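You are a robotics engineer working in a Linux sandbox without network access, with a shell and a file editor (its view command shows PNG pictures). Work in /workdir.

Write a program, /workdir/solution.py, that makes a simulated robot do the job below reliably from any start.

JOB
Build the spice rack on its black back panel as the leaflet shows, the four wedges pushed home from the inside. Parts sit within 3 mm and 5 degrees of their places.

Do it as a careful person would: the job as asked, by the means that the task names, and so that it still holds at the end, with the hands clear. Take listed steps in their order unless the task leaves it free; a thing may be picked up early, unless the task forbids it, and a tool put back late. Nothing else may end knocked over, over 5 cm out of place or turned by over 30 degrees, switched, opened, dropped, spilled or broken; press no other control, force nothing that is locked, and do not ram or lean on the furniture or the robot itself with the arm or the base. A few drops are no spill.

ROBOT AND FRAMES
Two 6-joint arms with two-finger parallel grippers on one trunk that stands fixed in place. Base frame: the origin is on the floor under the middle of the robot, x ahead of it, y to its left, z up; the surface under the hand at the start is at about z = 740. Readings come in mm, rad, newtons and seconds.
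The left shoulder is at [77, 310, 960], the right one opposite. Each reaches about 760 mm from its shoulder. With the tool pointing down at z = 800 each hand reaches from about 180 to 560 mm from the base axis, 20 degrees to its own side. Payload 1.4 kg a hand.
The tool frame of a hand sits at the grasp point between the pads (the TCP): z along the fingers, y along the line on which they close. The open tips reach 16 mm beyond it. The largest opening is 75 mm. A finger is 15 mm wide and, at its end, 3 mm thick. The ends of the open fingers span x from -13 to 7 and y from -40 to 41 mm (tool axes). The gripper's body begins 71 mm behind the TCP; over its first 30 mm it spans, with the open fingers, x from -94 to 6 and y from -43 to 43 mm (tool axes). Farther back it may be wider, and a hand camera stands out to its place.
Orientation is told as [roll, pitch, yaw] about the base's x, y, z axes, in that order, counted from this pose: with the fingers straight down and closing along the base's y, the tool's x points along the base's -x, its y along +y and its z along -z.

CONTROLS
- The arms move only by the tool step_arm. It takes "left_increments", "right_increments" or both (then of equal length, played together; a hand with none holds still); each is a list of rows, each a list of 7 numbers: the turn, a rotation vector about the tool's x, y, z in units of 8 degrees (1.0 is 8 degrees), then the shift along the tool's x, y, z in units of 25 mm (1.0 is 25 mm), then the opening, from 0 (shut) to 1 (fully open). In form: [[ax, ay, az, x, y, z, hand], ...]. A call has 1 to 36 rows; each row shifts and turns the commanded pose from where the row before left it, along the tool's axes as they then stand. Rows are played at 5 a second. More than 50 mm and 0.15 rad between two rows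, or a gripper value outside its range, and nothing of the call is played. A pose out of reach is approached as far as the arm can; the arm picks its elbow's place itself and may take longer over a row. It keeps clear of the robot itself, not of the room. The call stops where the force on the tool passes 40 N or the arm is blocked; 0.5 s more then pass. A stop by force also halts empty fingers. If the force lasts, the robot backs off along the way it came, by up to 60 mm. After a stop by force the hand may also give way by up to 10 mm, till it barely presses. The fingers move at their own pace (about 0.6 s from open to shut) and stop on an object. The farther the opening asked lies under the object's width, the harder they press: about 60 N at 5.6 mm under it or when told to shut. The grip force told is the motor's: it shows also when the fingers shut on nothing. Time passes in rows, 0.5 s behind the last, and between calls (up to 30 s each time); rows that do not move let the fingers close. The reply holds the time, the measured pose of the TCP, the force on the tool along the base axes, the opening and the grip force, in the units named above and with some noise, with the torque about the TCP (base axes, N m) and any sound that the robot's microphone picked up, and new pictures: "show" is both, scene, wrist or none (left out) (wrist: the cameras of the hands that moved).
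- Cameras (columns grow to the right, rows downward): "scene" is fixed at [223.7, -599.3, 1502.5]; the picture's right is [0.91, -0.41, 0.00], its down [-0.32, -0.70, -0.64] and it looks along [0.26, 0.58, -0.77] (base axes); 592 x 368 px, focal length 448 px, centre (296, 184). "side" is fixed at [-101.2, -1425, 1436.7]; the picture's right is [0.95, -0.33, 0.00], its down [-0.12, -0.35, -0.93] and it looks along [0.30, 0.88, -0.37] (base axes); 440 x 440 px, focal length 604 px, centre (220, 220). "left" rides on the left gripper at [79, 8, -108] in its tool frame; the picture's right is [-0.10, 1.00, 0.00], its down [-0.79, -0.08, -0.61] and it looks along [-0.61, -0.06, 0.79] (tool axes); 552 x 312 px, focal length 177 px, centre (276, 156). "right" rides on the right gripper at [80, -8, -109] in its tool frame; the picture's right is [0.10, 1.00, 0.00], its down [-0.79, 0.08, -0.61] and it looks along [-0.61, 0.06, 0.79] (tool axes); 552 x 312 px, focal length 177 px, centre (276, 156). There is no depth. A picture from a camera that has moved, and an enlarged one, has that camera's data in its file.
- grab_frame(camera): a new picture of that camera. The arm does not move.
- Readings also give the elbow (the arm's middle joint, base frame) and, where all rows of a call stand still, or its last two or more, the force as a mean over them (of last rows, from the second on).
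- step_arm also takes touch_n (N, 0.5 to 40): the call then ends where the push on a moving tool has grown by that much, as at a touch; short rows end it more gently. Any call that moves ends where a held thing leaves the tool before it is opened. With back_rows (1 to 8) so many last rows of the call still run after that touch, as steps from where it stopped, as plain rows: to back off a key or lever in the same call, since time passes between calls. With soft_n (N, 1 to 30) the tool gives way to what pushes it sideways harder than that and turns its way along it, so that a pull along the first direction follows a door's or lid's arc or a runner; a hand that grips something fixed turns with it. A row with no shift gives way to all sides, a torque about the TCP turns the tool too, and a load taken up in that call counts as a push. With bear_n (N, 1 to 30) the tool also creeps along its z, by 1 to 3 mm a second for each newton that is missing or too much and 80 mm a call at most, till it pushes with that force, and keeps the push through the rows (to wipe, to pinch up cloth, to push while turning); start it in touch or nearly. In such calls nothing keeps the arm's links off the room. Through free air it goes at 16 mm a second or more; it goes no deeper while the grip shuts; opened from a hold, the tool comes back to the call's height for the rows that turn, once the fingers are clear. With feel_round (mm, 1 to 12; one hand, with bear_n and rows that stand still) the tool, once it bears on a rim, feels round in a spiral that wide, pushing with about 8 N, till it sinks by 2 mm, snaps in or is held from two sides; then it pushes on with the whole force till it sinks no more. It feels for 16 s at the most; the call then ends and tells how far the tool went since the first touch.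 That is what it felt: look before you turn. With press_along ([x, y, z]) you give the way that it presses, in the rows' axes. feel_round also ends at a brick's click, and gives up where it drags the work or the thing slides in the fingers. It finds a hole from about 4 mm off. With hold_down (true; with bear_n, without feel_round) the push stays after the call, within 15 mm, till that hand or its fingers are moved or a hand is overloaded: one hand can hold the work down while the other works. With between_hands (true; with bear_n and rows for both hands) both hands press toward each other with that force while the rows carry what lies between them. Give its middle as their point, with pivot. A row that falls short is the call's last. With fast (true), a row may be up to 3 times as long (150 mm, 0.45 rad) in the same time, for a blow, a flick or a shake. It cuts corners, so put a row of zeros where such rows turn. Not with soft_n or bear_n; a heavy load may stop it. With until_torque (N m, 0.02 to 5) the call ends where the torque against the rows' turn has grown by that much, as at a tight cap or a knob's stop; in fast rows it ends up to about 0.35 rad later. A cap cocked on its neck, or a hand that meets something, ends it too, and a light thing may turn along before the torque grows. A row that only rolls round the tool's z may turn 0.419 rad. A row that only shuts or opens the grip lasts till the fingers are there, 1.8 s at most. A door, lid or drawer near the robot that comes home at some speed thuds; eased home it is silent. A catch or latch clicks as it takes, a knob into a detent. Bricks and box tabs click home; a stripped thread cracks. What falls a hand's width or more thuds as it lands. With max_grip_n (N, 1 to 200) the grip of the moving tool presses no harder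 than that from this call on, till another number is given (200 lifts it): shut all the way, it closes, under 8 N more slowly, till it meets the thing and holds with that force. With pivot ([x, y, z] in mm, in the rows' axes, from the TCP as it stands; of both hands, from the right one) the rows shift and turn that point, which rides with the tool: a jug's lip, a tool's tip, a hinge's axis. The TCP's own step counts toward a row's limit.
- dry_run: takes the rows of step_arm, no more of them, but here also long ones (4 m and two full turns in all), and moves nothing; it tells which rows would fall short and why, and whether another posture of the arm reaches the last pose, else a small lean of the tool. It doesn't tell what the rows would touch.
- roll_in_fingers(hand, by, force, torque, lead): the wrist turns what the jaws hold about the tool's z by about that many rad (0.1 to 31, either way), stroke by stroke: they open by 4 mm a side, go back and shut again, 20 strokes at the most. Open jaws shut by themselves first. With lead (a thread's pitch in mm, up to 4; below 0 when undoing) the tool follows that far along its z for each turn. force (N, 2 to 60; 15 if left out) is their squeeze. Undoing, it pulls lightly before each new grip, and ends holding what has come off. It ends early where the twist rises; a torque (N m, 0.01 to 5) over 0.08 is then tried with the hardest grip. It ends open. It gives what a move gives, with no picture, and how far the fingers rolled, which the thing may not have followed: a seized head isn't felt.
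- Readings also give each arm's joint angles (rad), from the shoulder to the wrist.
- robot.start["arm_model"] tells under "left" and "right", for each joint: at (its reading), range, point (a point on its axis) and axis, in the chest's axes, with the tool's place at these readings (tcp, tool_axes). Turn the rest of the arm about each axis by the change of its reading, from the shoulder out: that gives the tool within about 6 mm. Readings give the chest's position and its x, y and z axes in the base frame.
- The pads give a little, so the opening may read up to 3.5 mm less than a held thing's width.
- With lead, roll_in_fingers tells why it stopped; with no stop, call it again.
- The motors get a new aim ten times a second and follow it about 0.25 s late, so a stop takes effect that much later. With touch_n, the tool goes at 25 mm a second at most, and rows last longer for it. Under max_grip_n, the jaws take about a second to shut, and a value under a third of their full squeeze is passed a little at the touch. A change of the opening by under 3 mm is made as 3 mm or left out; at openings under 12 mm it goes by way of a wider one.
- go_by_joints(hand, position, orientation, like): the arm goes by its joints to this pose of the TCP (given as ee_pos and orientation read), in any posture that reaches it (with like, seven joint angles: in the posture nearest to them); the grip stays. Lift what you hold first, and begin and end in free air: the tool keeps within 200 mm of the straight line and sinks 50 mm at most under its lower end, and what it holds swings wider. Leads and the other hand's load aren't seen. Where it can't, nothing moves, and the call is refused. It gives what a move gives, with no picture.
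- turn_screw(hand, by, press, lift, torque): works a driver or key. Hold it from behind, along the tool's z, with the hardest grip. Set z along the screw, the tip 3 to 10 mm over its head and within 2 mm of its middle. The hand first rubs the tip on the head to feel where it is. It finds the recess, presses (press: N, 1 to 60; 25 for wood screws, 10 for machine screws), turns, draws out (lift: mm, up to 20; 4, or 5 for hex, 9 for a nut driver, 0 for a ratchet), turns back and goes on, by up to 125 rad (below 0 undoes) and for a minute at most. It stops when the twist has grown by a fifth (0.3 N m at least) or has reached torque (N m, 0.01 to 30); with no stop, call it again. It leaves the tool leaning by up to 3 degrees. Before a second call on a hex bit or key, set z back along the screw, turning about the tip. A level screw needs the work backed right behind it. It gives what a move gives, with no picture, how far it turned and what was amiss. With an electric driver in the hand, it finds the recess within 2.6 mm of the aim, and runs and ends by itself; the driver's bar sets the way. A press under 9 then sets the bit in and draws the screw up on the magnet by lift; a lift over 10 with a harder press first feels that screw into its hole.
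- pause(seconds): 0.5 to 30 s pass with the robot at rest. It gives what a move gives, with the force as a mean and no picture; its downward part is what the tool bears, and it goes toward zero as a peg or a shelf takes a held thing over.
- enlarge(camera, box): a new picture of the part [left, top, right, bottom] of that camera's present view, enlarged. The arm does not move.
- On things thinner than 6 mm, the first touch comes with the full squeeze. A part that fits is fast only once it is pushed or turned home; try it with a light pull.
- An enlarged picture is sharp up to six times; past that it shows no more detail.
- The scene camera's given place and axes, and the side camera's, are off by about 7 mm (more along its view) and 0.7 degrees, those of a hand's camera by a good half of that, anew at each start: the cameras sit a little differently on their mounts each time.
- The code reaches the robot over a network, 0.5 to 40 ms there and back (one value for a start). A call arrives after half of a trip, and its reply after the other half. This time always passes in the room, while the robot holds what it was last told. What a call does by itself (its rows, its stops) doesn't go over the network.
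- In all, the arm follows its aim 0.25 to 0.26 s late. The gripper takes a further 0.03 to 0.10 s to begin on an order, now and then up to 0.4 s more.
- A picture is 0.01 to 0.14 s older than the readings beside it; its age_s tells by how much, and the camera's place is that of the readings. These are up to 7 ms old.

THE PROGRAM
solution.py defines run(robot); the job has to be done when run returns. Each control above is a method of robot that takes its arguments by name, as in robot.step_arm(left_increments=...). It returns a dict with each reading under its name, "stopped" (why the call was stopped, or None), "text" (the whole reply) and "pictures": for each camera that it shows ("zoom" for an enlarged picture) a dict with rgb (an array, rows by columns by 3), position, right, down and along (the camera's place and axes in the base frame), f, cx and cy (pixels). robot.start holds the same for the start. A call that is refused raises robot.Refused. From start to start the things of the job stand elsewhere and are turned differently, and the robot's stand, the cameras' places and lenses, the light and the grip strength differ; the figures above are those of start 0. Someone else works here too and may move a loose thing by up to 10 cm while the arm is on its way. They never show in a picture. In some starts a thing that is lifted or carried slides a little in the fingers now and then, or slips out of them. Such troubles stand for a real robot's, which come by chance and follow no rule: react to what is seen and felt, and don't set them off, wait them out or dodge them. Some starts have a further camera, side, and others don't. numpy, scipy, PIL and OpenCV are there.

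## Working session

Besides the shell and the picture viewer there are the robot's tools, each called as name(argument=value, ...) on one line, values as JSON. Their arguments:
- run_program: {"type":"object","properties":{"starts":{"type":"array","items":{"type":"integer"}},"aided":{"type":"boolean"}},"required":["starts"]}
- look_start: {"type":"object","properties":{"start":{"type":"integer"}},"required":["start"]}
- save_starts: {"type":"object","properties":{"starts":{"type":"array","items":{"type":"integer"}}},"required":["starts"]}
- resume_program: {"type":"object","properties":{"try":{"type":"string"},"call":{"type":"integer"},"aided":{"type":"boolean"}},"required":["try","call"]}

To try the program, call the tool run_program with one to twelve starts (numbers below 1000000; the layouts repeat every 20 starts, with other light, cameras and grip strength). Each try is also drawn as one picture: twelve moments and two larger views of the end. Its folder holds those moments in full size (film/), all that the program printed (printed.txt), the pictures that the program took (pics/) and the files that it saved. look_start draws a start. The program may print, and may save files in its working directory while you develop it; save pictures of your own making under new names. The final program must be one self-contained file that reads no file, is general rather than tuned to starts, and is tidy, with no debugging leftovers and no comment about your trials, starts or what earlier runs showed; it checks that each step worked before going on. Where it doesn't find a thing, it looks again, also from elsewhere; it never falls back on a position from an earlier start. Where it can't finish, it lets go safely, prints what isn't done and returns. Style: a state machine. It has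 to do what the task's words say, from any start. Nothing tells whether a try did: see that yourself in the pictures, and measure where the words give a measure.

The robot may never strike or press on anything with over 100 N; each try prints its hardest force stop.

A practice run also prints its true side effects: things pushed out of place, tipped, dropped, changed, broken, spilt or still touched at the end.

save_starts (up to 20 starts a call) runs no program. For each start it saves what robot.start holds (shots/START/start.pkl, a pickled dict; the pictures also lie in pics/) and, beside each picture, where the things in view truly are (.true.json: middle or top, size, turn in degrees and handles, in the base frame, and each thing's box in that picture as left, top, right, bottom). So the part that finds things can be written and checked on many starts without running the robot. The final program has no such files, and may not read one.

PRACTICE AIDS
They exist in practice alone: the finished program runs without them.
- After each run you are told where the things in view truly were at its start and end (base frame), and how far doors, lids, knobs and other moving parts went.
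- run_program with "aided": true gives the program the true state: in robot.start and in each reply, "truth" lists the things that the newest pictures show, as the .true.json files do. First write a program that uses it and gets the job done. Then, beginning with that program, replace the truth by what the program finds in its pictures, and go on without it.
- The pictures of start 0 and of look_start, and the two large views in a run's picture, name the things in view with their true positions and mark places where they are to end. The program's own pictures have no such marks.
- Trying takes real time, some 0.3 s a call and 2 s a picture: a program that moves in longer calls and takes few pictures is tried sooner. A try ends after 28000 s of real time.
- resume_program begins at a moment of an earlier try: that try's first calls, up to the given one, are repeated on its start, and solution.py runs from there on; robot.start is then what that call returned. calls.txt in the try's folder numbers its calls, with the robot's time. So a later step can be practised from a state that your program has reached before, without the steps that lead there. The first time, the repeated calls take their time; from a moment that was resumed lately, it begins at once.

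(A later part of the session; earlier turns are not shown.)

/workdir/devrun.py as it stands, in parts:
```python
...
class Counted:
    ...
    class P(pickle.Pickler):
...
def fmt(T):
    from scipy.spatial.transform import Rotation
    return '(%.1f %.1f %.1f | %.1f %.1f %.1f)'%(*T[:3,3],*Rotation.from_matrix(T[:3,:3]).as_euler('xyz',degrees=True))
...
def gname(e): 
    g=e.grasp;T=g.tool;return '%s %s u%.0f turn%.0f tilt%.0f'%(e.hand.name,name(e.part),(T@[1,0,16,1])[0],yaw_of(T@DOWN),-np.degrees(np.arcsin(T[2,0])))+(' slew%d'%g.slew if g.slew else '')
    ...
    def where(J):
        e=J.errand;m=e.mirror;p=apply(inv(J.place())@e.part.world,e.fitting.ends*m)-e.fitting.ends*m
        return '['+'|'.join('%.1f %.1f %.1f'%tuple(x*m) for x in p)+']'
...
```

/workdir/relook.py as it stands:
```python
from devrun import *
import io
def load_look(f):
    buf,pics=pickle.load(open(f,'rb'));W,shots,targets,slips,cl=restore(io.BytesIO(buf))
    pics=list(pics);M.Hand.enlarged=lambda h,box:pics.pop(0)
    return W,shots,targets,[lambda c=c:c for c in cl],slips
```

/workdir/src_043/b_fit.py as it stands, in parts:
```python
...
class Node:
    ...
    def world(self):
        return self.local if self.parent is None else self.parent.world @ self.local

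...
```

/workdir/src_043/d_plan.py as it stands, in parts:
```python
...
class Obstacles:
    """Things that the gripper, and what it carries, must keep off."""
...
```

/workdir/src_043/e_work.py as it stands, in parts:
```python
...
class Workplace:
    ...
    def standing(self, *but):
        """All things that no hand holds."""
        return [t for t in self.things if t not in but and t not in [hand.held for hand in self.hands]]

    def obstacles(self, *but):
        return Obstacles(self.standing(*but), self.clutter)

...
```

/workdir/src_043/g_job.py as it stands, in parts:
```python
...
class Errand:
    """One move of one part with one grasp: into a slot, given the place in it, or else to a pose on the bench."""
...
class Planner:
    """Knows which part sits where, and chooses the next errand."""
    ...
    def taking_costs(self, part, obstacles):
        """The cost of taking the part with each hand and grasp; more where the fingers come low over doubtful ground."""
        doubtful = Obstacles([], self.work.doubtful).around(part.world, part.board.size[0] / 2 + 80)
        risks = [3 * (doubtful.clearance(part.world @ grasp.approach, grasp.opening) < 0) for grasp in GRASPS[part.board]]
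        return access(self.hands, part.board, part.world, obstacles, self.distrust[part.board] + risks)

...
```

run_program(starts=[158,159,160,161,162,163,164,165,166,167])

```text
start 158: the program ran to its end; ended at 1683 s after 1554 calls; force stops 0; side effects: none; picture: runs/043_start158/film.png
truly, at the start (base frame, mm): spice rack back middle [509.0, -72.0, 746.0], turned -91.0 degrees; birch side panel middle [500.0, 160.0, 795.0], turned 0.0 degrees; white shelf strip middle [500.0, -265.0, 776.0], turned 0.0 degrees; oak guard rail middle [311.0, 48.0, 744.0], turned -102.0 degrees; walnut wedge middle [678.0, 206.0, 751.0], turned -8.0 degrees; walnut wedge middle [475.0, 281.0, 751.0], turned -76.0 degrees; birch side panel middle [500.0, 105.0, 795.0], turned 0.0 degrees; white shelf strip middle [500.0, -320.0, 776.0], turned 0.0 degrees; oak guard rail middle [321.0, -261.0, 744.0], turned -92.0 degrees; walnut wedge middle [419.0, -420.0, 751.0], turned -159.0 degrees; walnut wedge middle [426.0, -235.0, 751.0], turned 166.0 degrees; black divider middle [500.0, 215.0, 776.0], turned 0.0 degrees; green rocker switch middle [360.0, 460.0, 760.0], turned -90.0 degrees; white rocker switch middle [440.0, 460.0, 760.0], turned -90.0 degrees; clear fuse cover middle [335.0, 580.0, 752.0], turned -90.0 degrees; yellow rocker switch middle [520.0, 460.0, 760.0], turned -90.0 degrees
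truly, at the end (base frame, mm): spice rack back middle [389.0, -92.0, 746.0], turned -95.0 degrees; birch side panel middle [397.0, 8.0, 790.0], turned -5.0 degrees; white shelf strip middle [404.0, -92.0, 782.0], turned 85.0 degrees; oak guard rail middle [446.0, -97.0, 816.0], turned 85.0 degrees; walnut wedge middle [678.0, 206.0, 751.0], turned -8.0 degrees; walnut wedge middle [365.0, 11.0, 832.0], turned 85.0 degrees; birch side panel middle [380.0, -191.0, 790.0], turned -5.0 degrees; white shelf strip middle [314.0, -85.0, 782.0], turned 85.0 degrees; oak guard rail middle [357.0, -89.0, 817.0], turned -95.0 degrees; walnut wedge middle [438.0, -197.0, 832.0], turned -95.0 degrees; walnut wedge middle [349.0, -184.0, 832.0], turned -96.0 degrees; black divider middle [359.0, -89.0, 782.0], turned -5.0 degrees; green rocker switch middle [360.0, 460.0, 760.0], turned -90.0 degrees; white rocker switch middle [440.0, 460.0, 760.0], turned -90.0 degrees; blue plug middle [297.0, -571.0, 747.0], turned 0.0 degrees; blue plug middle [342.0, -571.0, 747.0], turned 0.0 degrees
back_offs 2 again 1 | Setback: injected | Setback: injected | Setback: injected | Setback: no wedge is in sight and in reach | Setback: no wedge is in sight and in reach | Setback: no wedge is in sight and in reach | Setback: no wedge is in sight and in reach | Setback: no wedge is in sight and in reach | Setback: no wedge is in sight and in reach | Setback: no wedge is in sight and in reach | Setback: no wedge is in sight and in reach | Setback: no wedge is in sight and in reach | Setback: no wedge is in sight and in reach | Setback: no wedge is in sight and in reach | Setback: no wedge is in sight and in reach | Not done: 1 x wedge | END c1554 10 mounted; real 35 min cpu 358 s

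start 159: the program ran to its end; ended at 1235 s after 1253 calls; force stops 0; side effects: none; picture: runs/043_start159/film.png
truly, at the start (base frame, mm): spice rack back middle [486.0, -11.0, 746.0], turned -91.0 degrees; birch side panel middle [500.0, 210.0, 795.0], turned 0.0 degrees; white shelf strip middle [500.0, -215.0, 776.0], turned 0.0 degrees; oak guard rail middle [338.0, 120.0, 744.0], turned 89.0 degrees; walnut wedge middle [345.0, 278.0, 751.0], turned -7.0 degrees; walnut wedge middle [406.0, 323.0, 751.0], turned -71.0 degrees; birch side panel middle [500.0, 155.0, 795.0], turned 0.0 degrees; white shelf strip middle [500.0, -270.0, 776.0], turned 0.0 degrees; oak guard rail middle [323.0, -168.0, 744.0], turned -92.0 degrees; walnut wedge middle [472.0, -373.0, 751.0], turned 100.0 degrees; walnut wedge middle [522.0, -355.0, 751.0], turned -28.0 degrees; black divider middle [500.0, 265.0, 776.0], turned 0.0 degrees
truly, at the end (base frame, mm): spice rack back middle [418.0, -34.0, 746.0], turned -91.0 degrees; birch side panel middle [421.0, 66.0, 790.0], turned -1.0 degrees; white shelf strip middle [434.0, -34.0, 782.0], turned 89.0 degrees; oak guard rail middle [476.0, -35.0, 816.0], turned 89.0 degrees; walnut wedge middle [474.0, -136.0, 832.0], turned -92.0 degrees; walnut wedge middle [389.0, 66.0, 832.0], turned 89.0 degrees; birch side panel middle [416.0, -134.0, 790.0], turned -1.0 degrees; white shelf strip middle [343.0, -32.0, 782.0], turned 89.0 degrees; oak guard rail middle [386.0, -33.0, 817.0], turned 89.0 degrees; walnut wedge middle [479.0, 65.0, 832.0], turned 89.0 degrees; walnut wedge middle [384.0, -133.0, 832.0], turned -91.0 degrees; black divider middle [389.0, -33.0, 782.0], turned -1.0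 degrees; green rocker switch middle [360.0, 510.0, 760.0], turned -90.0 degrees; blue plug middle [297.0, -521.0, 747.0], turned 0.0 degrees; blue plug middle [342.0, -521.0, 747.0], turned 0.0 degrees; green plug middle [382.0, -521.0, 747.0], turned 0.0 degrees
back_offs 0 again 1 | Setback: injected | Setback: a rail is not where it was | Setback: injected | Setback: injected | END c1253 11 mounted; real 29 min cpu 308 s

start 160: the program ran to its end; ended at 1233 s after 1252 calls; force stops 0; side effects: none; picture: runs/043_start160/film.png
truly, at the start (base frame, mm): spice rack back middle [499.0, -40.0, 746.0], turned -95.0 degrees; birch side panel middle [500.0, 210.0, 795.0], turned 0.0 degrees; white shelf strip middle [500.0, -215.0, 776.0], turned 0.0 degrees; oak guard rail middle [328.0, 114.0, 744.0], turned 103.0 degrees; walnut wedge middle [645.0, 256.0, 751.0], turned 160.0 degrees; walnut wedge middle [620.0, 310.0, 751.0], turned -15.0 degrees; birch side panel middle [500.0, 155.0, 795.0], turned 0.0 degrees; white shelf strip middle [500.0, -270.0, 776.0], turned 0.0 degrees; oak guard rail middle [309.0, -202.0, 744.0], turned -82.0 degrees; walnut wedge middle [647.0, -79.0, 751.0], turned 67.0 degrees; black divider middle [500.0, 265.0, 776.0], turned 0.0 degrees; blue plug middle [297.0, -521.0, 747.0], turned 0.0 degrees; blue plug middle [342.0, -521.0, 747.0], turned 0.0 degrees
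truly, at the end (base frame, mm): spice rack back middle [411.0, -32.0, 746.0], turned -90.0 degrees; birch side panel middle [410.0, 68.0, 790.0], turned 0.0 degrees; white shelf strip middle [426.0, -32.0, 782.0], turned 90.0 degrees; oak guard rail middle [378.0, -32.0, 816.0], turned 90.0 degrees; walnut wedge middle [468.0, -133.0, 832.0], turned -90.0 degrees; walnut wedge middle [378.0, 68.0, 832.0], turned 90.0 degrees; birch side panel middle [410.0, -132.0, 790.0], turned 0.0 degrees; white shelf strip middle [336.0, -32.0, 782.0], turned 90.0 degrees; oak guard rail middle [468.0, -32.0, 816.0], turned -90.0 degrees; walnut wedge middle [378.0, -131.0, 832.0], turned -90.0 degrees; walnut wedge middle [468.0, 69.0, 832.0], turned 90.0 degrees; black divider middle [381.0, -32.0, 782.0], turned 0.0 degrees; blue plug middle [297.0, -521.0, 747.0], turned 0.0 degrees; green rocker switch middle [360.0, 510.0, 760.0], turned -90.0 degrees; blue plug middle [342.0, -521.0, 747.0], turned 0.0 degrees; green plug middle [382.0, -521.0, 747.0], turned 0.0 degrees
back_offs 6 again 4 | Setback: injected | Setback: injected | Setback: injected | Setback: a rail is not where it was | END c1252 11 mounted; real 30 min cpu 299 s

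start 161: the program ran to its end; ended at 1074 s after 1187 calls; force stops 0; side effects: none; picture: runs/043_start161/film.png
truly, at the start (base frame, mm): spice rack back middle [518.0, -74.0, 746.0], turned -112.0 degrees; birch side panel middle [500.0, 160.0, 795.0], turned 0.0 degrees; white shelf strip middle [500.0, -265.0, 776.0], turned 0.0 degrees; oak guard rail middle [296.0, 80.0, 744.0], turned -89.0 degrees; walnut wedge middle [373.0, 225.0, 751.0], turned -143.0 degrees; walnut wedge middle [695.0, 181.0, 751.0], turned -15.0 degrees; birch side panel middle [500.0, 105.0, 795.0], turned 0.0 degrees; white shelf strip middle [500.0, -320.0, 776.0], turned 0.0 degrees; oak guard rail middle [320.0, -203.0, 744.0], turned -79.0 degrees; walnut wedge middle [438.0, -394.0, 751.0], turned -154.0 degrees; walnut wedge middle [341.0, -378.0, 751.0], turned -169.0 degrees; black divider middle [500.0, 215.0, 776.0], turned 0.0 degrees; green rocker switch middle [360.0, 460.0, 760.0], turned -90.0 degrees; white rocker switch middle [440.0, 460.0, 760.0], turned -90.0 degrees; clear fuse cover middle [335.0, 580.0, 752.0], turned -90.0 degrees; yellow rocker switch middle [520.0, 460.0, 760.0], turned -90.0 degrees
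truly, at the end (base frame, mm): spice rack back middle [400.0, -69.0, 746.0], turned -87.0 degrees; birch side panel middle [394.0, 31.0, 790.0], turned 3.0 degrees; white shelf strip middle [415.0, -68.0, 782.0], turned 93.0 degrees; oak guard rail middle [458.0, -66.0, 816.0], turned -87.0 degrees; walnut wedge middle [363.0, 29.0, 832.0], turned 94.0 degrees; walnut wedge middle [452.0, 35.0, 832.0], turned 93.0 degrees; birch side panel middle [406.0, -168.0, 790.0], turned 3.0 degrees; white shelf strip middle [326.0, -73.0, 782.0], turned 93.0 degrees; oak guard rail middle [368.0, -71.0, 816.0], turned -87.0 degrees; walnut wedge middle [374.0, -170.0, 832.0], turned -87.0 degrees; walnut wedge middle [464.0, -166.0, 832.0], turned -87.0 degrees; black divider middle [370.0, -70.0, 782.0], turned 3.0 degrees; green rocker switch middle [360.0, 460.0, 760.0], turned -90.0 degrees; white rocker switch middle [440.0, 460.0, 760.0], turned -90.0 degrees; blue plug middle [297.0, -571.0, 747.0], turned 0.0 degrees; blue plug middle [342.0, -571.0, 747.0], turned 0.0 degrees
back_offs 5 again 2 | Setback: injected | Setback: injected | Setback: injected | END c1187 11 mounted; real 27 min cpu 264 s

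start 162: the program ran to its end; ended at 1073 s after 1125 calls; force stops 0; side effects: none; picture: runs/043_start162/film.png
truly, at the start (base frame, mm): spice rack back middle [530.0, -10.0, 746.0], turned 93.0 degrees; birch side panel middle [500.0, 210.0, 795.0], turned 0.0 degrees; white shelf strip middle [500.0, -215.0, 776.0], turned 0.0 degrees; oak guard rail middle [321.0, 122.0, 744.0], turned -104.0 degrees; walnut wedge middle [384.0, 324.0, 751.0], turned 114.0 degrees; walnut wedge middle [667.0, 199.0, 751.0], turned -18.0 degrees; birch side panel middle [500.0, 155.0, 795.0], turned 0.0 degrees; white shelf strip middle [500.0, -270.0, 776.0], turned 0.0 degrees; oak guard rail middle [318.0, -216.0, 744.0], turned 86.0 degrees; walnut wedge middle [303.0, -388.0, 751.0], turned -104.0 degrees; walnut wedge middle [385.0, -374.0, 751.0], turned 50.0 degrees; black divider middle [500.0, 265.0, 776.0], turned 0.0 degrees; green plug middle [382.0, -521.0, 747.0], turned 0.0 degrees; blue plug middle [342.0, -521.0, 747.0], turned 0.0 degrees; green plug middle [427.0, -521.0, 747.0], turned 0.0 degrees; blue plug middle [297.0, -521.0, 747.0], turned 0.0 degrees
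truly, at the end (base frame, mm): spice rack back middle [409.0, -19.0, 746.0], turned 88.0 degrees; birch side panel middle [406.0, -119.0, 790.0], turned 178.0 degrees; white shelf strip middle [485.0, -22.0, 782.0], turned 88.0 degrees; oak guard rail middle [441.0, -20.0, 816.0], turned -92.0 degrees; walnut wedge middle [355.0, 84.0, 832.0], turned 88.0 degrees; walnut wedge middle [445.0, 80.0, 832.0], turned 88.0 degrees; birch side panel middle [413.0, 81.0, 790.0], turned 178.0 degrees; white shelf strip middle [395.0, -18.0, 782.0], turned 88.0 degrees; oak guard rail middle [352.0, -17.0, 816.0], turned 88.0 degrees; walnut wedge middle [348.0, -117.0, 832.0], turned -92.0 degrees; walnut wedge middle [438.0, -120.0, 832.0], turned -92.0 degrees; black divider middle [439.0, -20.0, 782.0], turned -2.0 degrees; green rocker switch middle [360.0, 510.0, 760.0], turned -90.0 degrees; blue plug middle [297.0, -521.0, 747.0], turned 0.0 degrees; blue plug middle [342.0, -521.0, 747.0], turned 0.0 degrees; green plug middle [382.0, -521.0, 747.0], turned 0.0 degrees
back_offs 3 again 2 | Setback: injected | Setback: injected | Setback: injected | END c1125 11 mounted; real 27 min cpu 265 s

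start 163: the program ran to its end; ended at 1064 s after 827 calls; force stops 0; side effects: none; picture: runs/043_start163/film.png
truly, at the start (base frame, mm): spice rack back middle [462.0, -13.0, 746.0], turned -91.0 degrees; birch side panel middle [450.0, 210.0, 795.0], turned 0.0 degrees; white shelf strip middle [450.0, -215.0, 776.0], turned 0.0 degrees; oak guard rail middle [278.0, 142.0, 744.0], turned -87.0 degrees; walnut wedge middle [289.0, 347.0, 751.0], turned 77.0 degrees; walnut wedge middle [591.0, 291.0, 751.0], turned -119.0 degrees; birch side panel middle [450.0, 155.0, 795.0], turned 0.0 degrees; white shelf strip middle [450.0, -270.0, 776.0], turned 0.0 degrees; oak guard rail middle [275.0, -205.0, 744.0], turned -84.0 degrees; walnut wedge middle [581.0, -181.0, 751.0], turned -6.0 degrees; walnut wedge middle [452.0, -393.0, 751.0], turned -31.0 degrees; black divider middle [450.0, 265.0, 776.0], turned 0.0 degrees; green rocker switch middle [310.0, 510.0, 760.0], turned -90.0 degrees; white rocker switch middle [390.0, 510.0, 760.0], turned -90.0 degrees; clear fuse cover middle [285.0, 630.0, 752.0], turned -90.0 degrees; yellow rocker switch middle [470.0, 510.0, 760.0], turned -90.0 degrees
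truly, at the end (base frame, mm): spice rack back middle [418.0, -30.0, 746.0], turned -91.0 degrees; birch side panel middle [419.0, 70.0, 790.0], turned -1.0 degrees; white shelf strip middle [423.0, -178.0, 766.0], turned 2.0 degrees; oak guard rail middle [278.0, 142.0, 744.0], turned -87.0 degrees; walnut wedge middle [289.0, 347.0, 751.0], turned 77.0 degrees; walnut wedge middle [591.0, 291.0, 751.0], turned -119.0 degrees; birch side panel middle [415.0, -130.0, 790.0], turned -1.0 degrees; white shelf strip middle [342.0, -29.0, 782.0], turned 89.0 degrees; oak guard rail middle [275.0, -205.0, 744.0], turned -84.0 degrees; walnut wedge middle [581.0, -181.0, 751.0], turned -6.0 degrees; walnut wedge middle [452.0, -393.0, 751.0], turned -31.0 degrees; black divider middle [450.0, 265.0, 776.0], turned 0.0 degrees; green rocker switch middle [310.0, 510.0, 760.0], turned -90.0 degrees; blue plug middle [293.0, -521.0, 747.0], turned 0.0 degrees; green plug middle [332.0, -521.0, 747.0], turned 0.0 degrees; white rocker switch middle [390.0, 510.0, 760.0], turned -90.0 degrees
back_offs 0 again 1 | pped: stopped in row 4 (right hand): the held thing left the | Setback: no shelf is in sight and in reach | Setback: no shelf is in sight and in reach | Setback: no shelf is in sight and in reach | Setback: no shelf is in sight and in reach | Setback: no shelf is in sight and in reach | Setback: no shelf is in sight and in reach | Setback: no shelf is in sight and in reach | Setback: no shelf is in sight and in reach | Setback: no shelf is in sight and in reach | Setback: no shelf is in sight and in reach | Setback: no shelf is in sight and in reach | Setback: no shelf is in sight and in reach | Not done: 1 x shelf, 1 x divider, 2 x rail, 4 x wedge | END c827 3 mounted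; real 22 min cpu 262 s

start 164: the program ran to its end; ended at 1221 s after 1276 calls; force stops 0; side effects: none; picture: runs/043_start164/film.png
truly, at the start (base frame, mm): spice rack back middle [526.0, -18.0, 746.0], turned -86.0 degrees; birch side panel middle [500.0, 210.0, 795.0], turned 0.0 degrees; white shelf strip middle [500.0, -215.0, 776.0], turned 0.0 degrees; oak guard rail middle [312.0, 116.0, 744.0], turned -102.0 degrees; walnut wedge middle [659.0, 339.0, 751.0], turned 7.0 degrees; walnut wedge middle [530.0, 345.0, 751.0], turned -93.0 degrees; birch side panel middle [500.0, 155.0, 795.0], turned 0.0 degrees; white shelf strip middle [500.0, -270.0, 776.0], turned 0.0 degrees; oak guard rail middle [341.0, -267.0, 744.0], turned 91.0 degrees; walnut wedge middle [391.0, 4.0, 751.0], turned -93.0 degrees; walnut wedge middle [639.0, -181.0, 751.0], turned 172.0 degrees; black divider middle [500.0, 265.0, 776.0], turned 0.0 degrees; green rocker switch middle [360.0, 510.0, 760.0], turned -90.0 degrees; clear fuse cover middle [335.0, 630.0, 752.0], turned -90.0 degrees; white rocker switch middle [440.0, 510.0, 760.0], turned -90.0 degrees; yellow rocker switch middle [520.0, 510.0, 760.0], turned -90.0 degrees
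truly, at the end (base frame, mm): spice rack back middle [424.0, -40.0, 746.0], turned -93.0 degrees; birch side panel middle [430.0, 60.0, 790.0], turned -3.0 degrees; white shelf strip middle [439.0, -41.0, 782.0], turned 87.0 degrees; oak guard rail middle [482.0, -43.0, 816.0], turned -93.0 degrees; walnut wedge middle [386.0, -139.0, 832.0], turned -93.0 degrees; walnut wedge middle [488.0, 58.0, 832.0], turned 87.0 degrees; birch side panel middle [418.0, -140.0, 790.0], turned -3.0 degrees; white shelf strip middle [349.0, -36.0, 782.0], turned 87.0 degrees; oak guard rail middle [392.0, -38.0, 816.0], turned 87.0 degrees; walnut wedge middle [398.0, 62.0, 832.0], turned 87.0 degrees; walnut wedge middle [476.0, -144.0, 832.0], turned -93.0 degrees; black divider middle [394.0, -38.0, 782.0], turned -3.0 degrees; green rocker switch middle [360.0, 510.0, 760.0], turned -90.0 degrees; blue plug middle [297.0, -521.0, 747.0], turned 0.0 degrees; blue plug middle [342.0, -521.0, 747.0], turned 0.0 degrees; green plug middle [382.0, -521.0, 747.0], turned 0.0 degrees
back_offs 0 again 3 | Setback: injected | Setback: injected | Setback: injected | END c1276 11 mounted; real 29 min cpu 291 s

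start 165: the program ran to its end; ended at 1439 s after 1432 calls; force stops 0; side effects: none; picture: runs/043_start165/film.png
truly, at the start (base frame, mm): spice rack back middle [491.0, -22.0, 746.0], turned 96.0 degrees; birch side panel middle [500.0, 210.0, 795.0], turned 0.0 degrees; white shelf strip middle [500.0, -215.0, 776.0], turned 0.0 degrees; oak guard rail middle [297.0, 85.0, 744.0], turned 79.0 degrees; walnut wedge middle [708.0, 268.0, 751.0], turned 7.0 degrees; walnut wedge middle [681.0, 360.0, 751.0], turned 63.0 degrees; birch side panel middle [500.0, 155.0, 795.0], turned 0.0 degrees; white shelf strip middle [500.0, -270.0, 776.0], turned 0.0 degrees; oak guard rail middle [300.0, -285.0, 744.0], turned -104.0 degrees; walnut wedge middle [635.0, -60.0, 751.0], turned 114.0 degrees; walnut wedge middle [512.0, -328.0, 751.0], turned -145.0 degrees; black divider middle [500.0, 265.0, 776.0], turned 0.0 degrees; green rocker switch middle [360.0, 510.0, 760.0], turned -90.0 degrees; clear fuse cover middle [335.0, 630.0, 752.0], turned -90.0 degrees; white rocker switch middle [440.0, 510.0, 760.0], turned -90.0 degrees; yellow rocker switch middle [520.0, 510.0, 760.0], turned -90.0 degrees
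truly, at the end (base frame, mm): spice rack back middle [416.0, -38.0, 746.0], turned 89.0 degrees; birch side panel middle [414.0, -137.0, 790.0], turned 179.0 degrees; white shelf strip middle [401.0, -37.0, 782.0], turned 89.0 degrees; oak guard rail middle [448.0, -38.0, 817.0], turned 89.0 degrees; walnut wedge middle [360.0, 64.0, 832.0], turned 89.0 degrees; walnut wedge middle [446.0, -138.0, 832.0], turned -91.0 degrees; birch side panel middle [418.0, 63.0, 790.0], turned 179.0 degrees; white shelf strip middle [491.0, -39.0, 782.0], turned 89.0 degrees; oak guard rail middle [358.0, -36.0, 816.0], turned -91.0 degrees; walnut wedge middle [450.0, 62.0, 832.0], turned 89.0 degrees; walnut wedge middle [356.0, -137.0, 832.0], turned -91.0 degrees; black divider middle [447.0, -38.0, 782.0], turned -1.0 degrees; green rocker switch middle [360.0, 510.0, 760.0], turned -90.0 degrees; blue plug middle [297.0, -521.0, 747.0], turned 0.0 degrees; blue plug middle [342.0, -521.0, 747.0], turned 0.0 degrees; green plug middle [382.0, -521.0, 747.0], turned 0.0 degrees
back_offs 6 again 2 | Setback: injected | Setback: injected | Setback: injected | Setback: a wedge is not where it was | END c1432 11 mounted; real 34 min cpu 339 s

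start 166: the program ran to its end; ended at 1146 s after 1189 calls; force stops 0; side effects: none; picture: runs/043_start166/film.png
truly, at the start (base frame, mm): spice rack back middle [454.0, -25.0, 746.0], turned -99.0 degrees; birch side panel middle [450.0, 210.0, 795.0], turned 0.0 degrees; white shelf strip middle [450.0, -215.0, 776.0], turned 0.0 degrees; oak guard rail middle [277.0, 123.0, 744.0], turned -84.0 degrees; walnut wedge middle [567.0, 324.0, 751.0], turned 72.0 degrees; walnut wedge middle [477.0, 328.0, 751.0], turned -9.0 degrees; birch side panel middle [450.0, 155.0, 795.0], turned 0.0 degrees; white shelf strip middle [450.0, -270.0, 776.0], turned 0.0 degrees; oak guard rail middle [276.0, -249.0, 744.0], turned 87.0 degrees; walnut wedge middle [293.0, -71.0, 751.0], turned 73.0 degrees; walnut wedge middle [564.0, -381.0, 751.0], turned 108.0 degrees; black divider middle [450.0, 265.0, 776.0], turned 0.0 degrees; white rocker switch middle [390.0, 510.0, 760.0], turned -90.0 degrees; green rocker switch middle [310.0, 510.0, 760.0], turned -90.0 degrees; yellow rocker switch middle [470.0, 510.0, 760.0], turned -90.0 degrees; leaflet middle [715.0, -121.0, 873.0], turned -87.0 degrees
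truly, at the end (base frame, mm): spice rack back middle [427.0, -44.0, 746.0], turned -87.0 degrees; birch side panel middle [422.0, 55.0, 790.0], turned 3.0 degrees; white shelf strip middle [442.0, -44.0, 782.0], turned 93.0 degrees; oak guard rail middle [395.0, -46.0, 816.0], turned -87.0 degrees; walnut wedge middle [480.0, 59.0, 832.0], turned 93.0 degrees; walnut wedge middle [399.0, -146.0, 832.0], turned -88.0 degrees; birch side panel middle [431.0, -145.0, 790.0], turned 3.0 degrees; white shelf strip middle [352.0, -48.0, 782.0], turned 93.0 degrees; oak guard rail middle [484.0, -42.0, 816.0], turned 93.0 degrees; walnut wedge middle [390.0, 54.0, 832.0], turned 93.0 degrees; walnut wedge middle [489.0, -142.0, 832.0], turned -87.0 degrees; black divider middle [397.0, -46.0, 782.0], turned 3.0 degrees; green rocker switch middle [310.0, 510.0, 760.0], turned -90.0 degrees; white rocker switch middle [390.0, 510.0, 760.0], turned -90.0 degrees; blue plug middle [292.0, -521.0, 747.0], turned 0.0 degrees; green plug middle [332.0, -521.0, 747.0], turned 0.0 degrees
back_offs 1 again 3 | Setback: injected | Setback: injected | Setback: injected | END c1189 11 mounted; real 29 min cpu 287 s

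start 167: the program ran to its end; ended at 1006 s after 1018 calls; force stops 0; side effects: none; picture: runs/043_start167/film.png
truly, at the start (base frame, mm): spice rack back middle [528.0, -33.0, 746.0], turned -101.0 degrees; birch side panel middle [500.0, 210.0, 795.0], turned 0.0 degrees; white shelf strip middle [500.0, -215.0, 776.0], turned 0.0 degrees; oak guard rail middle [610.0, 311.0, 744.0], turned 177.0 degrees; walnut wedge middle [367.0, 252.0, 751.0], turned -81.0 degrees; walnut wedge middle [539.0, 368.0, 751.0], turned -155.0 degrees; birch side panel middle [500.0, 155.0, 795.0], turned 0.0 degrees; white shelf strip middle [500.0, -270.0, 776.0], turned 0.0 degrees; oak guard rail middle [324.0, -38.0, 744.0], turned 67.0 degrees; walnut wedge middle [475.0, -367.0, 751.0], turned 4.0 degrees; walnut wedge middle [511.0, -424.0, 751.0], turned -64.0 degrees; black divider middle [500.0, 265.0, 776.0], turned 0.0 degrees; green rocker switch middle [360.0, 510.0, 760.0], turned -90.0 degrees; clear fuse cover middle [335.0, 630.0, 752.0], turned -90.0 degrees; white rocker switch middle [440.0, 510.0, 760.0], turned -90.0 degrees; yellow rocker switch middle [520.0, 510.0, 760.0], turned -90.0 degrees
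truly, at the end (base frame, mm): spice rack back middle [418.0, -36.0, 746.0], turned -91.0 degrees; birch side panel middle [419.0, 63.0, 790.0], turned -1.0 degrees; white shelf strip middle [433.0, -37.0, 782.0], turned 89.0 degrees; oak guard rail middle [476.0, -37.0, 816.0], turned 89.0 degrees; walnut wedge middle [387.0, 65.0, 832.0], turned 89.0 degrees; walnut wedge middle [477.0, 62.0, 832.0], turned 89.0 degrees; birch side panel middle [416.0, -137.0, 790.0], turned -1.0 degrees; white shelf strip middle [343.0, -36.0, 782.0], turned 89.0 degrees; oak guard rail middle [386.0, -36.0, 816.0], turned 89.0 degrees; walnut wedge middle [384.0, -136.0, 832.0], turned -91.0 degrees; walnut wedge middle [474.0, -138.0, 832.0], turned -91.0 degrees; black divider middle [388.0, -36.0, 782.0], turned -1.0 degrees; green rocker switch middle [360.0, 510.0, 760.0], turned -90.0 degrees; blue plug middle [297.0, -521.0, 747.0], turned 0.0 degrees; blue plug middle [342.0, -521.0, 747.0], turned 0.0 degrees; green plug middle [382.0, -521.0, 747.0], turned 0.0 degrees
back_offs 0 again 3 | Setback: injected | Setback: injected | Setback: injected | END c1018 11 mounted; real 25 min cpu 231 s
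```

```bash
cd /workdir; grep -E "^ survey|^choose" runs/043_start158/log.txt | cut -c1-200 | head -40; echo; grep -B8 -A6 "held thing left" runs/043_start163/log.txt | cut -c1-420 | head -50
```

```text
 survey c4 171s ba 1.4/0.0 si 0.5/0.1 sh 1.8/0.2 ra 2.0/0.7 we 1.2/-0.2 we 0.3/1.2 si 0.7/0.1 sh 1.8/0.2 ra 2.2/0.3 we 1.9/0.4 we 2.0/-0.2 di 0.4/0.1
choose 14s left rail u30 turn180 tilt16 cost 5.2 from (312 47|79) to (356 192|-120)
choose 5s right rail u-30 turn0 tilt8 cost 4.6 from (323 -261|88) to (300 -392|-90)
choose 8s right wedge u-15 turn180 tilt16 cost 9.9 from (429 -234|166) to (372 -488|120)
choose 4s right back u118 turn90 tilt10 cost 1.9 from (511 -71|-91) to (386 -84|-90)
choose 6s left side u-20 turn0 tilt8 cost 1.1 from (501 160|0) SLOT (-100 0|90)
 survey c196 55s back(389 -85 745|-91) shelf(502 -265 777|0) shelf(502 -320 776|0) side(501 105 795|0) rail(355 193 745|-120) rail(299 -393 744|-90) divider(500 215 776|0) wedge(475 281 751|-75) wedge
choose 1s left side u-20 turn0 tilt8 cost 0.5 from (390 15|-1) SLOT (-100 0|90)
choose 1s right side u-20 turn0 tilt32 cost 5.1 from (501 105|0) SLOT (100 0|90)
choose 2s right shelf u-48 turn0 tilt8 cost 0.8 from (502 -320|0) SLOT (0 -75|180)
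choose 5s right shelf u-48 turn0 tilt8 cost 0.9 from (502 -265|0) SLOT (0 15|180)
 survey c511 41s back(390 -81 746|-91) shelf(520 -459 770|30) rail(355 193 745|-120) rail(299 -392 744|-90) divider(501 215 776|0) wedge(476 282 751|-75) wedge(372 -489 751|120) wedge(679 207 751|-8) 
choose 4s right shelf u-48 turn0 tilt32 cost 9.9 from (520 -459|30) to (520 -432|30)
choose 1s right shelf u-48 turn0 tilt0 cost 1.2 from (520 -432|30) SLOT (0 15|180)
choose 2s left divider u0 turn0 tilt16 cost 1.4 from (501 215|0) SLOT (0 -30|90)
choose 5s right rail u-30 turn0 tilt8 cost 0.9 from (299 -392|-90) SLOT (0 -32|180)
choose 6s right rail u30 turn180 tilt16 cost 1.8 from (355 193|-120) SLOT (0 58|0)
choose 3s right wedge u-18 turn180 tilt8 cost 1.2 from (372 -489|120) SLOT (101 -32|0)
choose 2s right wedge u-18 turn180 tilt8 cost 1.3 from (421 -419|-158) SLOT (101 58|0)
 survey c976 33s back(390 -82 746|-91) wedge(476 281 751|-76) wedge(679 206 751|-8) wedge(360 -393 751|150)
choose 2s right wedge u-18 turn180 tilt4 cost 1.3 from (360 -393|150) SLOT (101 58|0)
choose 1s left wedge u-18 turn180 tilt8 cost 1.8 from (476 281|-76) SLOT (-101 -32|180)
 survey c1169 32s back(391 -92 746|-95) wedge(680 206 751|-8)Setback: no wedge is in sight and in reach
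 survey c1201 31s back(390 -91 746|-95) wedge(679 206 751|-9)Setback: no wedge is in sight and in reach
 survey c1237 35s back(391 -91 746|-95) wedge(679 207 751|-8)Setback: no wedge is in sight and in reach
 survey c1269 44s back(391 -91 746|-95) wedge(679 207 751|-8)Setback: no wedge is in sight and in reach
 survey c1305 33s back(391 -91 746|-95) wedge(680 207 751|-9)Setback: no wedge is in sight and in reach
 survey c1336 34s back(391 -91 746|-95) wedge(679 207 751|-8)Setback: no wedge is in sight and in reach
 survey c1371 35s back(391 -91 746|-95) wedge(679 207 751|-8)Setback: no wedge is in sight and in reach
 survey c1408 36s back(391 -91 746|-95) wedge(679 207 751|-9)Setback: no wedge is in sight and in reach
 survey c1443 46s back(391 -91 746|-95) wedge(679 206 751|-9)Setback: no wedge is in sight and in reach
 survey c1482 39s back(391 -91 746|-95) wedge(679 207 751|-8)Setback: no wedge is in sight and in reach
 survey c1517 43s back(391 -91 746|-95) wedge(679 207 751|-8)Setback: no wedge is in sight and in reach

 release c281 L26(0.99) off 0.3
choose 6s right shelf u-48 turn0 tilt8 cost 0.8 from (450 -269|0) SLOT (0 -75|180)
 pick_up c290 L27(1.00) L28(0.91) L29(0.98) line_up c307 L30(0.96) eyes 2 mirror 1
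 insert0 c316 home*5 L32(0.98)[-0.6 -0.7 64.1|-0.6 -0.4 63.7] Fz-1 push[-0.6 -0.6 54.2|-0.6 -0.4 53.9] L33(0.99)[0.1 -0.7 54.6|0.1 -0.5 53.9] Fz1 ->1
 insert1 c340 home*1 L34(0.87)[0.2 -1.0 33.1|0.2 -0.9 32.8] Fz1 push[-0.6 -0.2 23.7|-0.6 0.1 24.0] L35(0.96)[0.4 -0.1 24.3|0.4 0.0 24.3] Fz2 ->2
 insert2 c354 push[-2.9 -0.2 -1.4|-2.9 0.1 -0.3] L36(0.97)[-0.4 0.3 -0.6|-0.4 0.4 -0.0] Fz8 ->3
 release c361 L37(0.97) off 0.7
choose 3s right shelf u-48 turn0 tilt8 cost 0.9 from (450 -214|0) SLOT (0 15|180)
 pick_up c370 L38(0.99) L39(0.99) L40(0.93) line_up c384 TEXT c385 stopped in row 4 (right hand): the held thing left the tool; the commanded pose is now the measured one
Setback: the right arm was stopped: stopped in row 4 (right hand): the held thing left the tool; the commanded pose is now the measured one

 recover c385
 survey c387 63s back(418 -29 746|-91) rail(279 143 745|93) rail(276 -203 744|96) divider(451 266 776|0) wedge(582 -179 751|-5) wedge(453 -391 751|-31) wedge(592 293 751|-119) wedge(290 349 751|77)Setback: no shelf is in sight and in reach

 recover c418
 survey c418 67s back(418 -29 746|-91) rail(279 143 745|93) rail(276 -204 744|96) divider(450 266 776|0) wedge(582 -180 751|-5) wedge(453 -391 751|-31) wedge(592 292 751|-119) wedge(290 348 751|77)Setback: no shelf is in sight and in reach
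```

```bash
cd /workdir; for s in 160 165; do echo == $s; grep -n -B1 -A1 "back_off" runs/043_start$s/log.txt | grep -v "^--" | cut -c1-330; done
```

```text
== 160
65- insert2 c653 push[-1.5 -0.0 1.4|-1.5 -0.8 1.4] L80(0.92)[-0.5 -0.0 2.8|-0.5 -0.8 2.4] Fz11 ->2 push[0.8 -1.2 2.7|0.8 -1.7 2.2][-3.4 0.7 1.7|-3.4 -0.4 2.2][-1.1 -0.2 2.0|-1.1 -1.0 2.2] L81(0.90)[-0.4 -0.1 2.8|-0.4 -0.8 2.3] Fz16 ->2
66: back_off c663
67- insert2 c663 push[-0.3 0.0 3.4|-0.3 -0.8 3.0] L82(1.00)[-0.3 1.0 2.6|-0.3 -0.5 2.1] Fz16 ->2 push[1.2 -0.9 2.9|1.2 -1.8 2.3][-2.8 0.7 1.9|-2.8 -0.7 2.8][-0.8 0.5 2.5|-0.8 -0.6 2.5] L83(0.99)[-0.4 0.5 2.7|-0.3 -0.5 2.1] Fz18 ->2
68: back_off c673
69- insert2 c673 push[-0.3 0.6 3.0|-0.3 -0.4 2.8] L84(0.99)[-0.4 0.4 2.6|-0.3 -0.6 2.2] Fz15 ->2 push[2.2 -1.9 3.0|2.2 -2.5 2.5][-2.1 -0.7 2.2|-2.1 -1.6 3.0][-0.8 -0.2 2.8|-0.8 -1.0 2.9] L85(0.98)[-0.3 0.4 2.7|-0.3 -0.6 2.2] Fz16 ->2
70: back_off c683
71- release c683 L86(1.00) off 0.9
87- insert2 c873 push[0.7 -0.3 0.3|0.7 0.3 -0.5] L109(1.00)[0.3 0.2 1.8|0.3 0.5 0.2] Fz8 ->2 push[3.3 -0.3 1.7|3.3 -1.0 -1.2][-1.6 0.1 0.2|-1.6 0.7 0.4][-0.7 0.0 0.2|-0.7 0.3 0.2] L110(1.00)[-0.1 0.1 1.7|-0.1 0.5 0.1] Fz12 ->2
88: back_off c883
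89- insert2 c883 push[0.1 -0.4 1.0|0.1 -0.1 1.0] L111(1.00)[0.1 0.1 1.7|0.1 0.5 0.2] Fz10 ->2 push[2.8 -0.6 1.9|2.8 -0.9 -0.7][-1.7 -0.5 -0.4|-1.7 0.5 0.7][-0.2 -0.4 -0.2|-0.2 0.1 0.5] L112(1.00)[-0.0 0.2 1.5|-0.0 0.4 0.2] Fz12 ->2
90: back_off c893
91- insert2 c893 push[-0.5 -0.3 2.1|-0.5 0.2 0.8] L113(1.00)[0.0 0.3 1.5|0.0 0.4 0.2] Fz9 ->2 push[2.5 0.3 2.1|2.5 -0.3 -0.8][-2.1 -0.1 -0.1|-2.1 0.5 0.8][-0.5 -0.2 0.2|-0.5 0.2 0.3] L114(0.99)[-0.2 0.2 1.5|-0.2 0.3 0.1] Fz10 ->2
92: back_off c903
93- release c903 L115(1.00 -back) off 2.4
== 165
59- insert2 c662 push[-1.2 -0.3 0.3|-1.2 -1.0 0.5] L87(1.00)[-0.7 0.4 2.0|-0.7 -0.8 1.8] Fz7 ->2 push[-0.0 -0.7 1.0|-0.0 -1.6 1.1][-3.8 0.5 0.8|-3.8 -0.7 1.9][-0.9 0.0 0.9|-0.9 -0.7 1.4] L88(0.99)[-0.6 0.3 2.0|-0.6 -0.8 1.6] Fz12 ->2
60: back_off c672
61- insert2 c672 push[-0.3 0.2 2.0|-0.3 -0.6 2.1] L89(0.99)[-0.6 0.2 2.0|-0.6 -0.8 1.7] Fz9 ->2 push[0.3 -0.7 1.2|0.3 -1.5 1.6][-3.7 -0.1 0.8|-3.7 -1.0 2.3][-1.1 -0.2 0.5|-1.1 -1.0 1.6] L90(0.99)[-0.6 0.0 1.9|-0.6 -0.8 1.6] Fz13 ->2
62: back_off c682
63- insert2 c682 push[-0.7 -0.0 1.5|-0.7 -0.9 2.2] L91(0.99)[-0.6 0.0 1.9|-0.6 -0.8 1.6] Fz11 ->2 push[0.2 -0.9 1.7|0.2 -1.4 1.6][-3.5 0.4 0.5|-3.5 -0.3 1.9][-1.3 -0.1 0.9|-1.3 -0.6 1.6] L92(0.99)[-0.6 -0.0 1.9|-0.6 -0.8 1.7] Fz11 ->2
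64: back_off c692
65- release c692 L93(0.92) off 0.9
80- insert1 c879 home*3 L114(0.91)[0.2 0.4 23.3|0.3 -0.3 31.0] Fz-1 push[3.3 -0.1 25.8|3.3 -0.1 24.2][-3.6 1.4 22.7|-3.6 1.2 25.0][-1.1 1.2 23.6|-1.1 0.7 24.4][-1.2 0.8 23.6|-1.2 0.9 21.5] L115(0.92 rail 1.3/2.9)[-2.0 0.2 16.6|-1.8 -0.3 26.4] Fz2 ->1 push[4.2 0.4 25.7|4.3 -0.4 18.7][-2.6 0.9 21.4|-2.6 1.4 19.2][0.9 1.5 22.6|0.9 
81: back_off c913
82- insert1 c913 home*2 L117(0.92)[-0.2 0.4 20.2|0.1 -1.1 30.8] Fz-2 push[4.0 -0.1 28.0|4.1 -1.4 24.0][-3.1 1.1 22.0|-3.1 0.8 23.9][-0.0 1.2 24.0|-0.0 0.2 23.7][0.3 0.6 23.4|0.4 0.8 19.8] L118(0.95 rail 0.6/1.5)[0.1 0.3 20.0|0.1 0.1 22.7] Fz-2 ->2
93- insert0 c1061 home*4 L139(1.00)[-34.4 -1.4 1.9] Fz-0 push[-28.4 -1.7 2.7][-29.1 6.3 3.6][-27.1 7.8 1.2][-25.5 6.9 0.9] L140(0.96 back 4.3/0.2 -back)[-29.3 8.6 0.8] Fz2 ->0 push[-27.5 9.7 1.0][-27.2 7.3 0.1][-27.3 7.9 0.1] L141(0.96 -back)[-29.3 8.3 0.7] Fz4 ->0
94: back_off c1080 L142(1.00 back 6.3/0.4) L143(0.96) line_up c1086 L144(1.00) eyes 1 mirror 1 feel_bed c1089 td(0.0 -1N) td(3.1 5N) td(4.8 8N) L145(0.98) trim -0.5
95- insert0 c1095 home*5 L147(1.00)[-31.7 -1.9 1.3] Fz-1 push[-27.2 -2.6 1.6][-26.8 0.6 2.3][-23.9 -0.0 1.2][-13.6 -0.9 1.5] L148(1.00)[-13.6 -0.6 1.1] Fz-0 ->1
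113- insert0 c1279 home*3 L176(1.00)[-32.9 -2.5 1.0] Fz-1 push[-27.7 -3.4 1.7][-27.5 0.8 2.7][-26.9 5.9 2.1][-24.8 4.7 0.3] L177(1.00 back 3.9/0.4)[-28.9 6.5 1.7] Fz1 ->0 push[-28.8 7.3 1.1][-26.4 2.6 0.6][-25.6 2.4 0.9] L178(1.00 back 3.1/0.8 -back)[-28.7 5.2 1.5] Fz-0 ->0
114: back_off c1297 L179(0.96 back 6.0/0.4) L180(0.96) line_up c1303 L181(1.00) eyes 1 mirror 1 feel_bed c1306 td(-0.3 -1N) td(2.0 8N) td(2.2 7N) td(4.2 13N) L182(1.00 wedge 1.3/1.6) trim -1.8
115- insert0 c1312 home*5 L184(1.00)[-32.4 -2.6 1.1] Fz4 push[-28.3 -3.1 0.5][-25.9 -0.5 1.1][-23.9 -0.6 0.9][-14.4 -1.2 1.0] L185(1.00)[-14.4 -0.6 2.6] Fz3 ->1
```

```bash
cd /workdir; export OMP_NUM_THREADS=1 OPENBLAS_NUM_THREADS=1; ls runs/043_start158/L/*.pkl | sed 's/.*L.//' | sort -n | tr '\n' ' '
cat > t45.py <<'E'
from relook import *
W,shots,targets,cl,slips=load_look(sys.argv[1]);P=Planner(W)
for h in W.hands: h.held=None
p=max(W.all(WEDGE),key=lambda p:p.world[0,3]);print(fmt(p.world),[fmt(t.world) for t in W.all(LEAFLET)])
def show(tag,ob):
    c=P.taking_costs(p,ob);o=np.argsort(c.ravel())[:4]
    print(tag,[gname(Errand(0,W.hands,np.where(np.arange(c.size).reshape(c.shape)==k,0,1),p,None))+' %.1f'%c.ravel()[k] for k in o if np.isfinite(c.ravel()[k])])
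show('all',W.obstacles(p));show('no clutter',Obstacles(W.standing(p)));show('no leaflet',W.obstacles(p,*W.all(LEAFLET)));show('none',Obstacles([]))
print(W.hands[0].overhead);ov=W.hands[0].overhead;W.hands[0].overhead=np.zeros((0,2,3));show('no overhead',W.obstacles(p))
c=W.clutter;c=c[np.linalg.norm(c[:,:2]-p.world[:2,3],axis=1)<120];print(len(c),c.min(0) if len(c) else '',c.max(0) if len(c) else '')
E
f=$(ls runs/043_start158/L/*.pkl | sort -V | tail -1); python3 t45.py $f;  f=$(ls runs/040_start138/L/*.pkl | sort -V | head -4 | tail -1); python3 t45.py $f; grep "^choose.*wedge" runs/040_start138/log.txt runs/034_start78/log.txt| cut -c1-200; grep -h -o '"name": "leaflet"[^}]*' shots/18/*.true.json shots/38/*.true.json| head -2
```

```text
10.pkl 13.pkl 19.pkl 41.pkl 93.pkl 99.pkl 102.pkl 117.pkl 118.pkl 124.pkl 133.pkl 144.pkl 145.pkl 146.pkl 152.pkl 153.pkl 154.pkl 162.pkl 172.pkl (679.3 206.5 751.1 | 0.0 -0.0 -8.0) ['(750.0 -194.7 868.8 | -27.0 0.0 -95.0)']
all ['left wedge u-18 turn0 tilt32 1.3', 'left wedge u-15 turn0 tilt32 slew-16 2.1', 'left wedge u-15 turn0 tilt32 slew16 2.1', 'left wedge u-15 turn0 tilt38 slew-16 2.2']
no clutter ['left wedge u-18 turn0 tilt32 1.3', 'left wedge u-15 turn0 tilt32 slew-16 2.1', 'left wedge u-15 turn0 tilt32 slew16 2.1', 'left wedge u-15 turn0 tilt38 slew-16 2.2']
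no leaflet ['left wedge u-18 turn0 tilt32 1.3', 'left wedge u-15 turn0 tilt32 slew-16 2.1', 'left wedge u-15 turn0 tilt32 slew16 2.1', 'left wedge u-15 turn0 tilt38 slew-16 2.2']
none ['left wedge u-18 turn0 tilt32 1.3', 'left wedge u-18 turn0 tilt38 1.5', 'left wedge u-18 turn0 tilt44 1.9', 'left wedge u-15 turn0 tilt32 slew-16 2.1']
[[[ 686.45  316.75 1033.  ]
  [ 740.45  394.75 1047.  ]]

 [[ 730.45  272.75 1025.  ]
  [ 885.45  437.75 1055.  ]]

 [[ 753.45  306.75  950.  ]
  [ 863.45  404.75 1543.  ]]]
no overhead ['left wedge u-18 turn0 tilt32 1.3', 'left wedge u-15 turn0 tilt32 slew-16 2.1', 'left wedge u-15 turn0 tilt32 slew16 2.1', 'left wedge u-15 turn0 tilt38 slew-16 2.1']
0  
(679.1 204.9 751.3 | 0.0 -0.0 -8.7) ['(750.0 -196.7 868.8 | -27.0 0.0 -95.0)']
runs/040_start138/log.txt:choose 16s right wedge u-18 turn180 tilt8 cost 1.2 from (421 -421|-159) SLOT (101 -32|0)
runs/040_start138/log.txt:choose 7s left wedge u-18 turn180 tilt4 cost 1.7 from (475 280|-75) SLOT (-101 -32|180)
runs/040_start138/log.txt:choose 17s left wedge u-18 turn0 tilt32 cost 6.2 from (679 205|-9) to (300 116|-90)
runs/040_start138/log.txt:choose 10s right wedge u-18 turn180 tilt8 cost 1.5 from (299 114|-91) SLOT (101 58|0)
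runs/040_start138/log.txt:choose 8s right wedge u-15 turn180 tilt16 cost 19.0 from (428 -236|166) to (360 104|-150)
runs/040_start138/log.txt:choose 4s left wedge u-18 turn180 tilt16 cost 3.5 from (361 103|-151) SLOT (-101 58|180)
runs/034_start78/log.txt:choose 16s right wedge u-18 turn180 tilt8 cost 1.3 from (421 -419|-159) SLOT (101 -32|0)
runs/034_start78/log.txt:choose 12s left wedge u-18 turn180 tilt8 cost 1.7 from (475 281|-75) SLOT (-101 -32|180)
runs/034_start78/log.txt:choose 19s left wedge u-18 turn0 tilt32 cost 6.2 from (679 207|-8) to (296 116|-90)
runs/034_start78/log.txt:choose 3s right wedge u-18 turn180 tilt8 cost 1.5 from (296 112|-90) SLOT (101 58|0)
runs/034_start78/log.txt:choose 7s right wedge u-15 turn180 tilt16 cost 13.8 from (427 -235|165) to (360 108|-150)
runs/034_start78/log.txt:choose 1s left wedge u-18 turn180 tilt16 cost 3.5 from (360 108|-150) SLOT (-101 58|180)
runs/034_start78/log.txt:choose 1s left wedge u-18 turn180 tilt16 cost 5.4 from (361 121|-150) SLOT (-101 58|180)Traceback (most recent call last):
  File "/workdir/t45.py", line 8, in <module>
    show('all',W.obstacles(p));show('no clutter',Obstacles(W.standing(p)));show('no leaflet',W.obstacles(p,*W.all(LEAFLET)));show('none',Obstacles([]))
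    ~~~~^^^^^^^^^^^^^^^^^^^^^^
  File "/workdir/t45.py", line 6, in show
    c=P.taking_costs(p,ob);o=np.argsort(c.ravel())[:4]
  File "/workdir/src/g_job.py", line 209, in taking_costs
    doubtful = Obstacles([], self.work.doubtful).around(part.world, part.board.size[0] / 2 + 80)
                             ^^^^^^^^^^^^^^^^^^
AttributeError: 'Workplace' object has no attribute 'doubtful'
grep: shots/18/*.true.json: No such file or directory
grep: shots/38/*.true.json: No such file or directory
```

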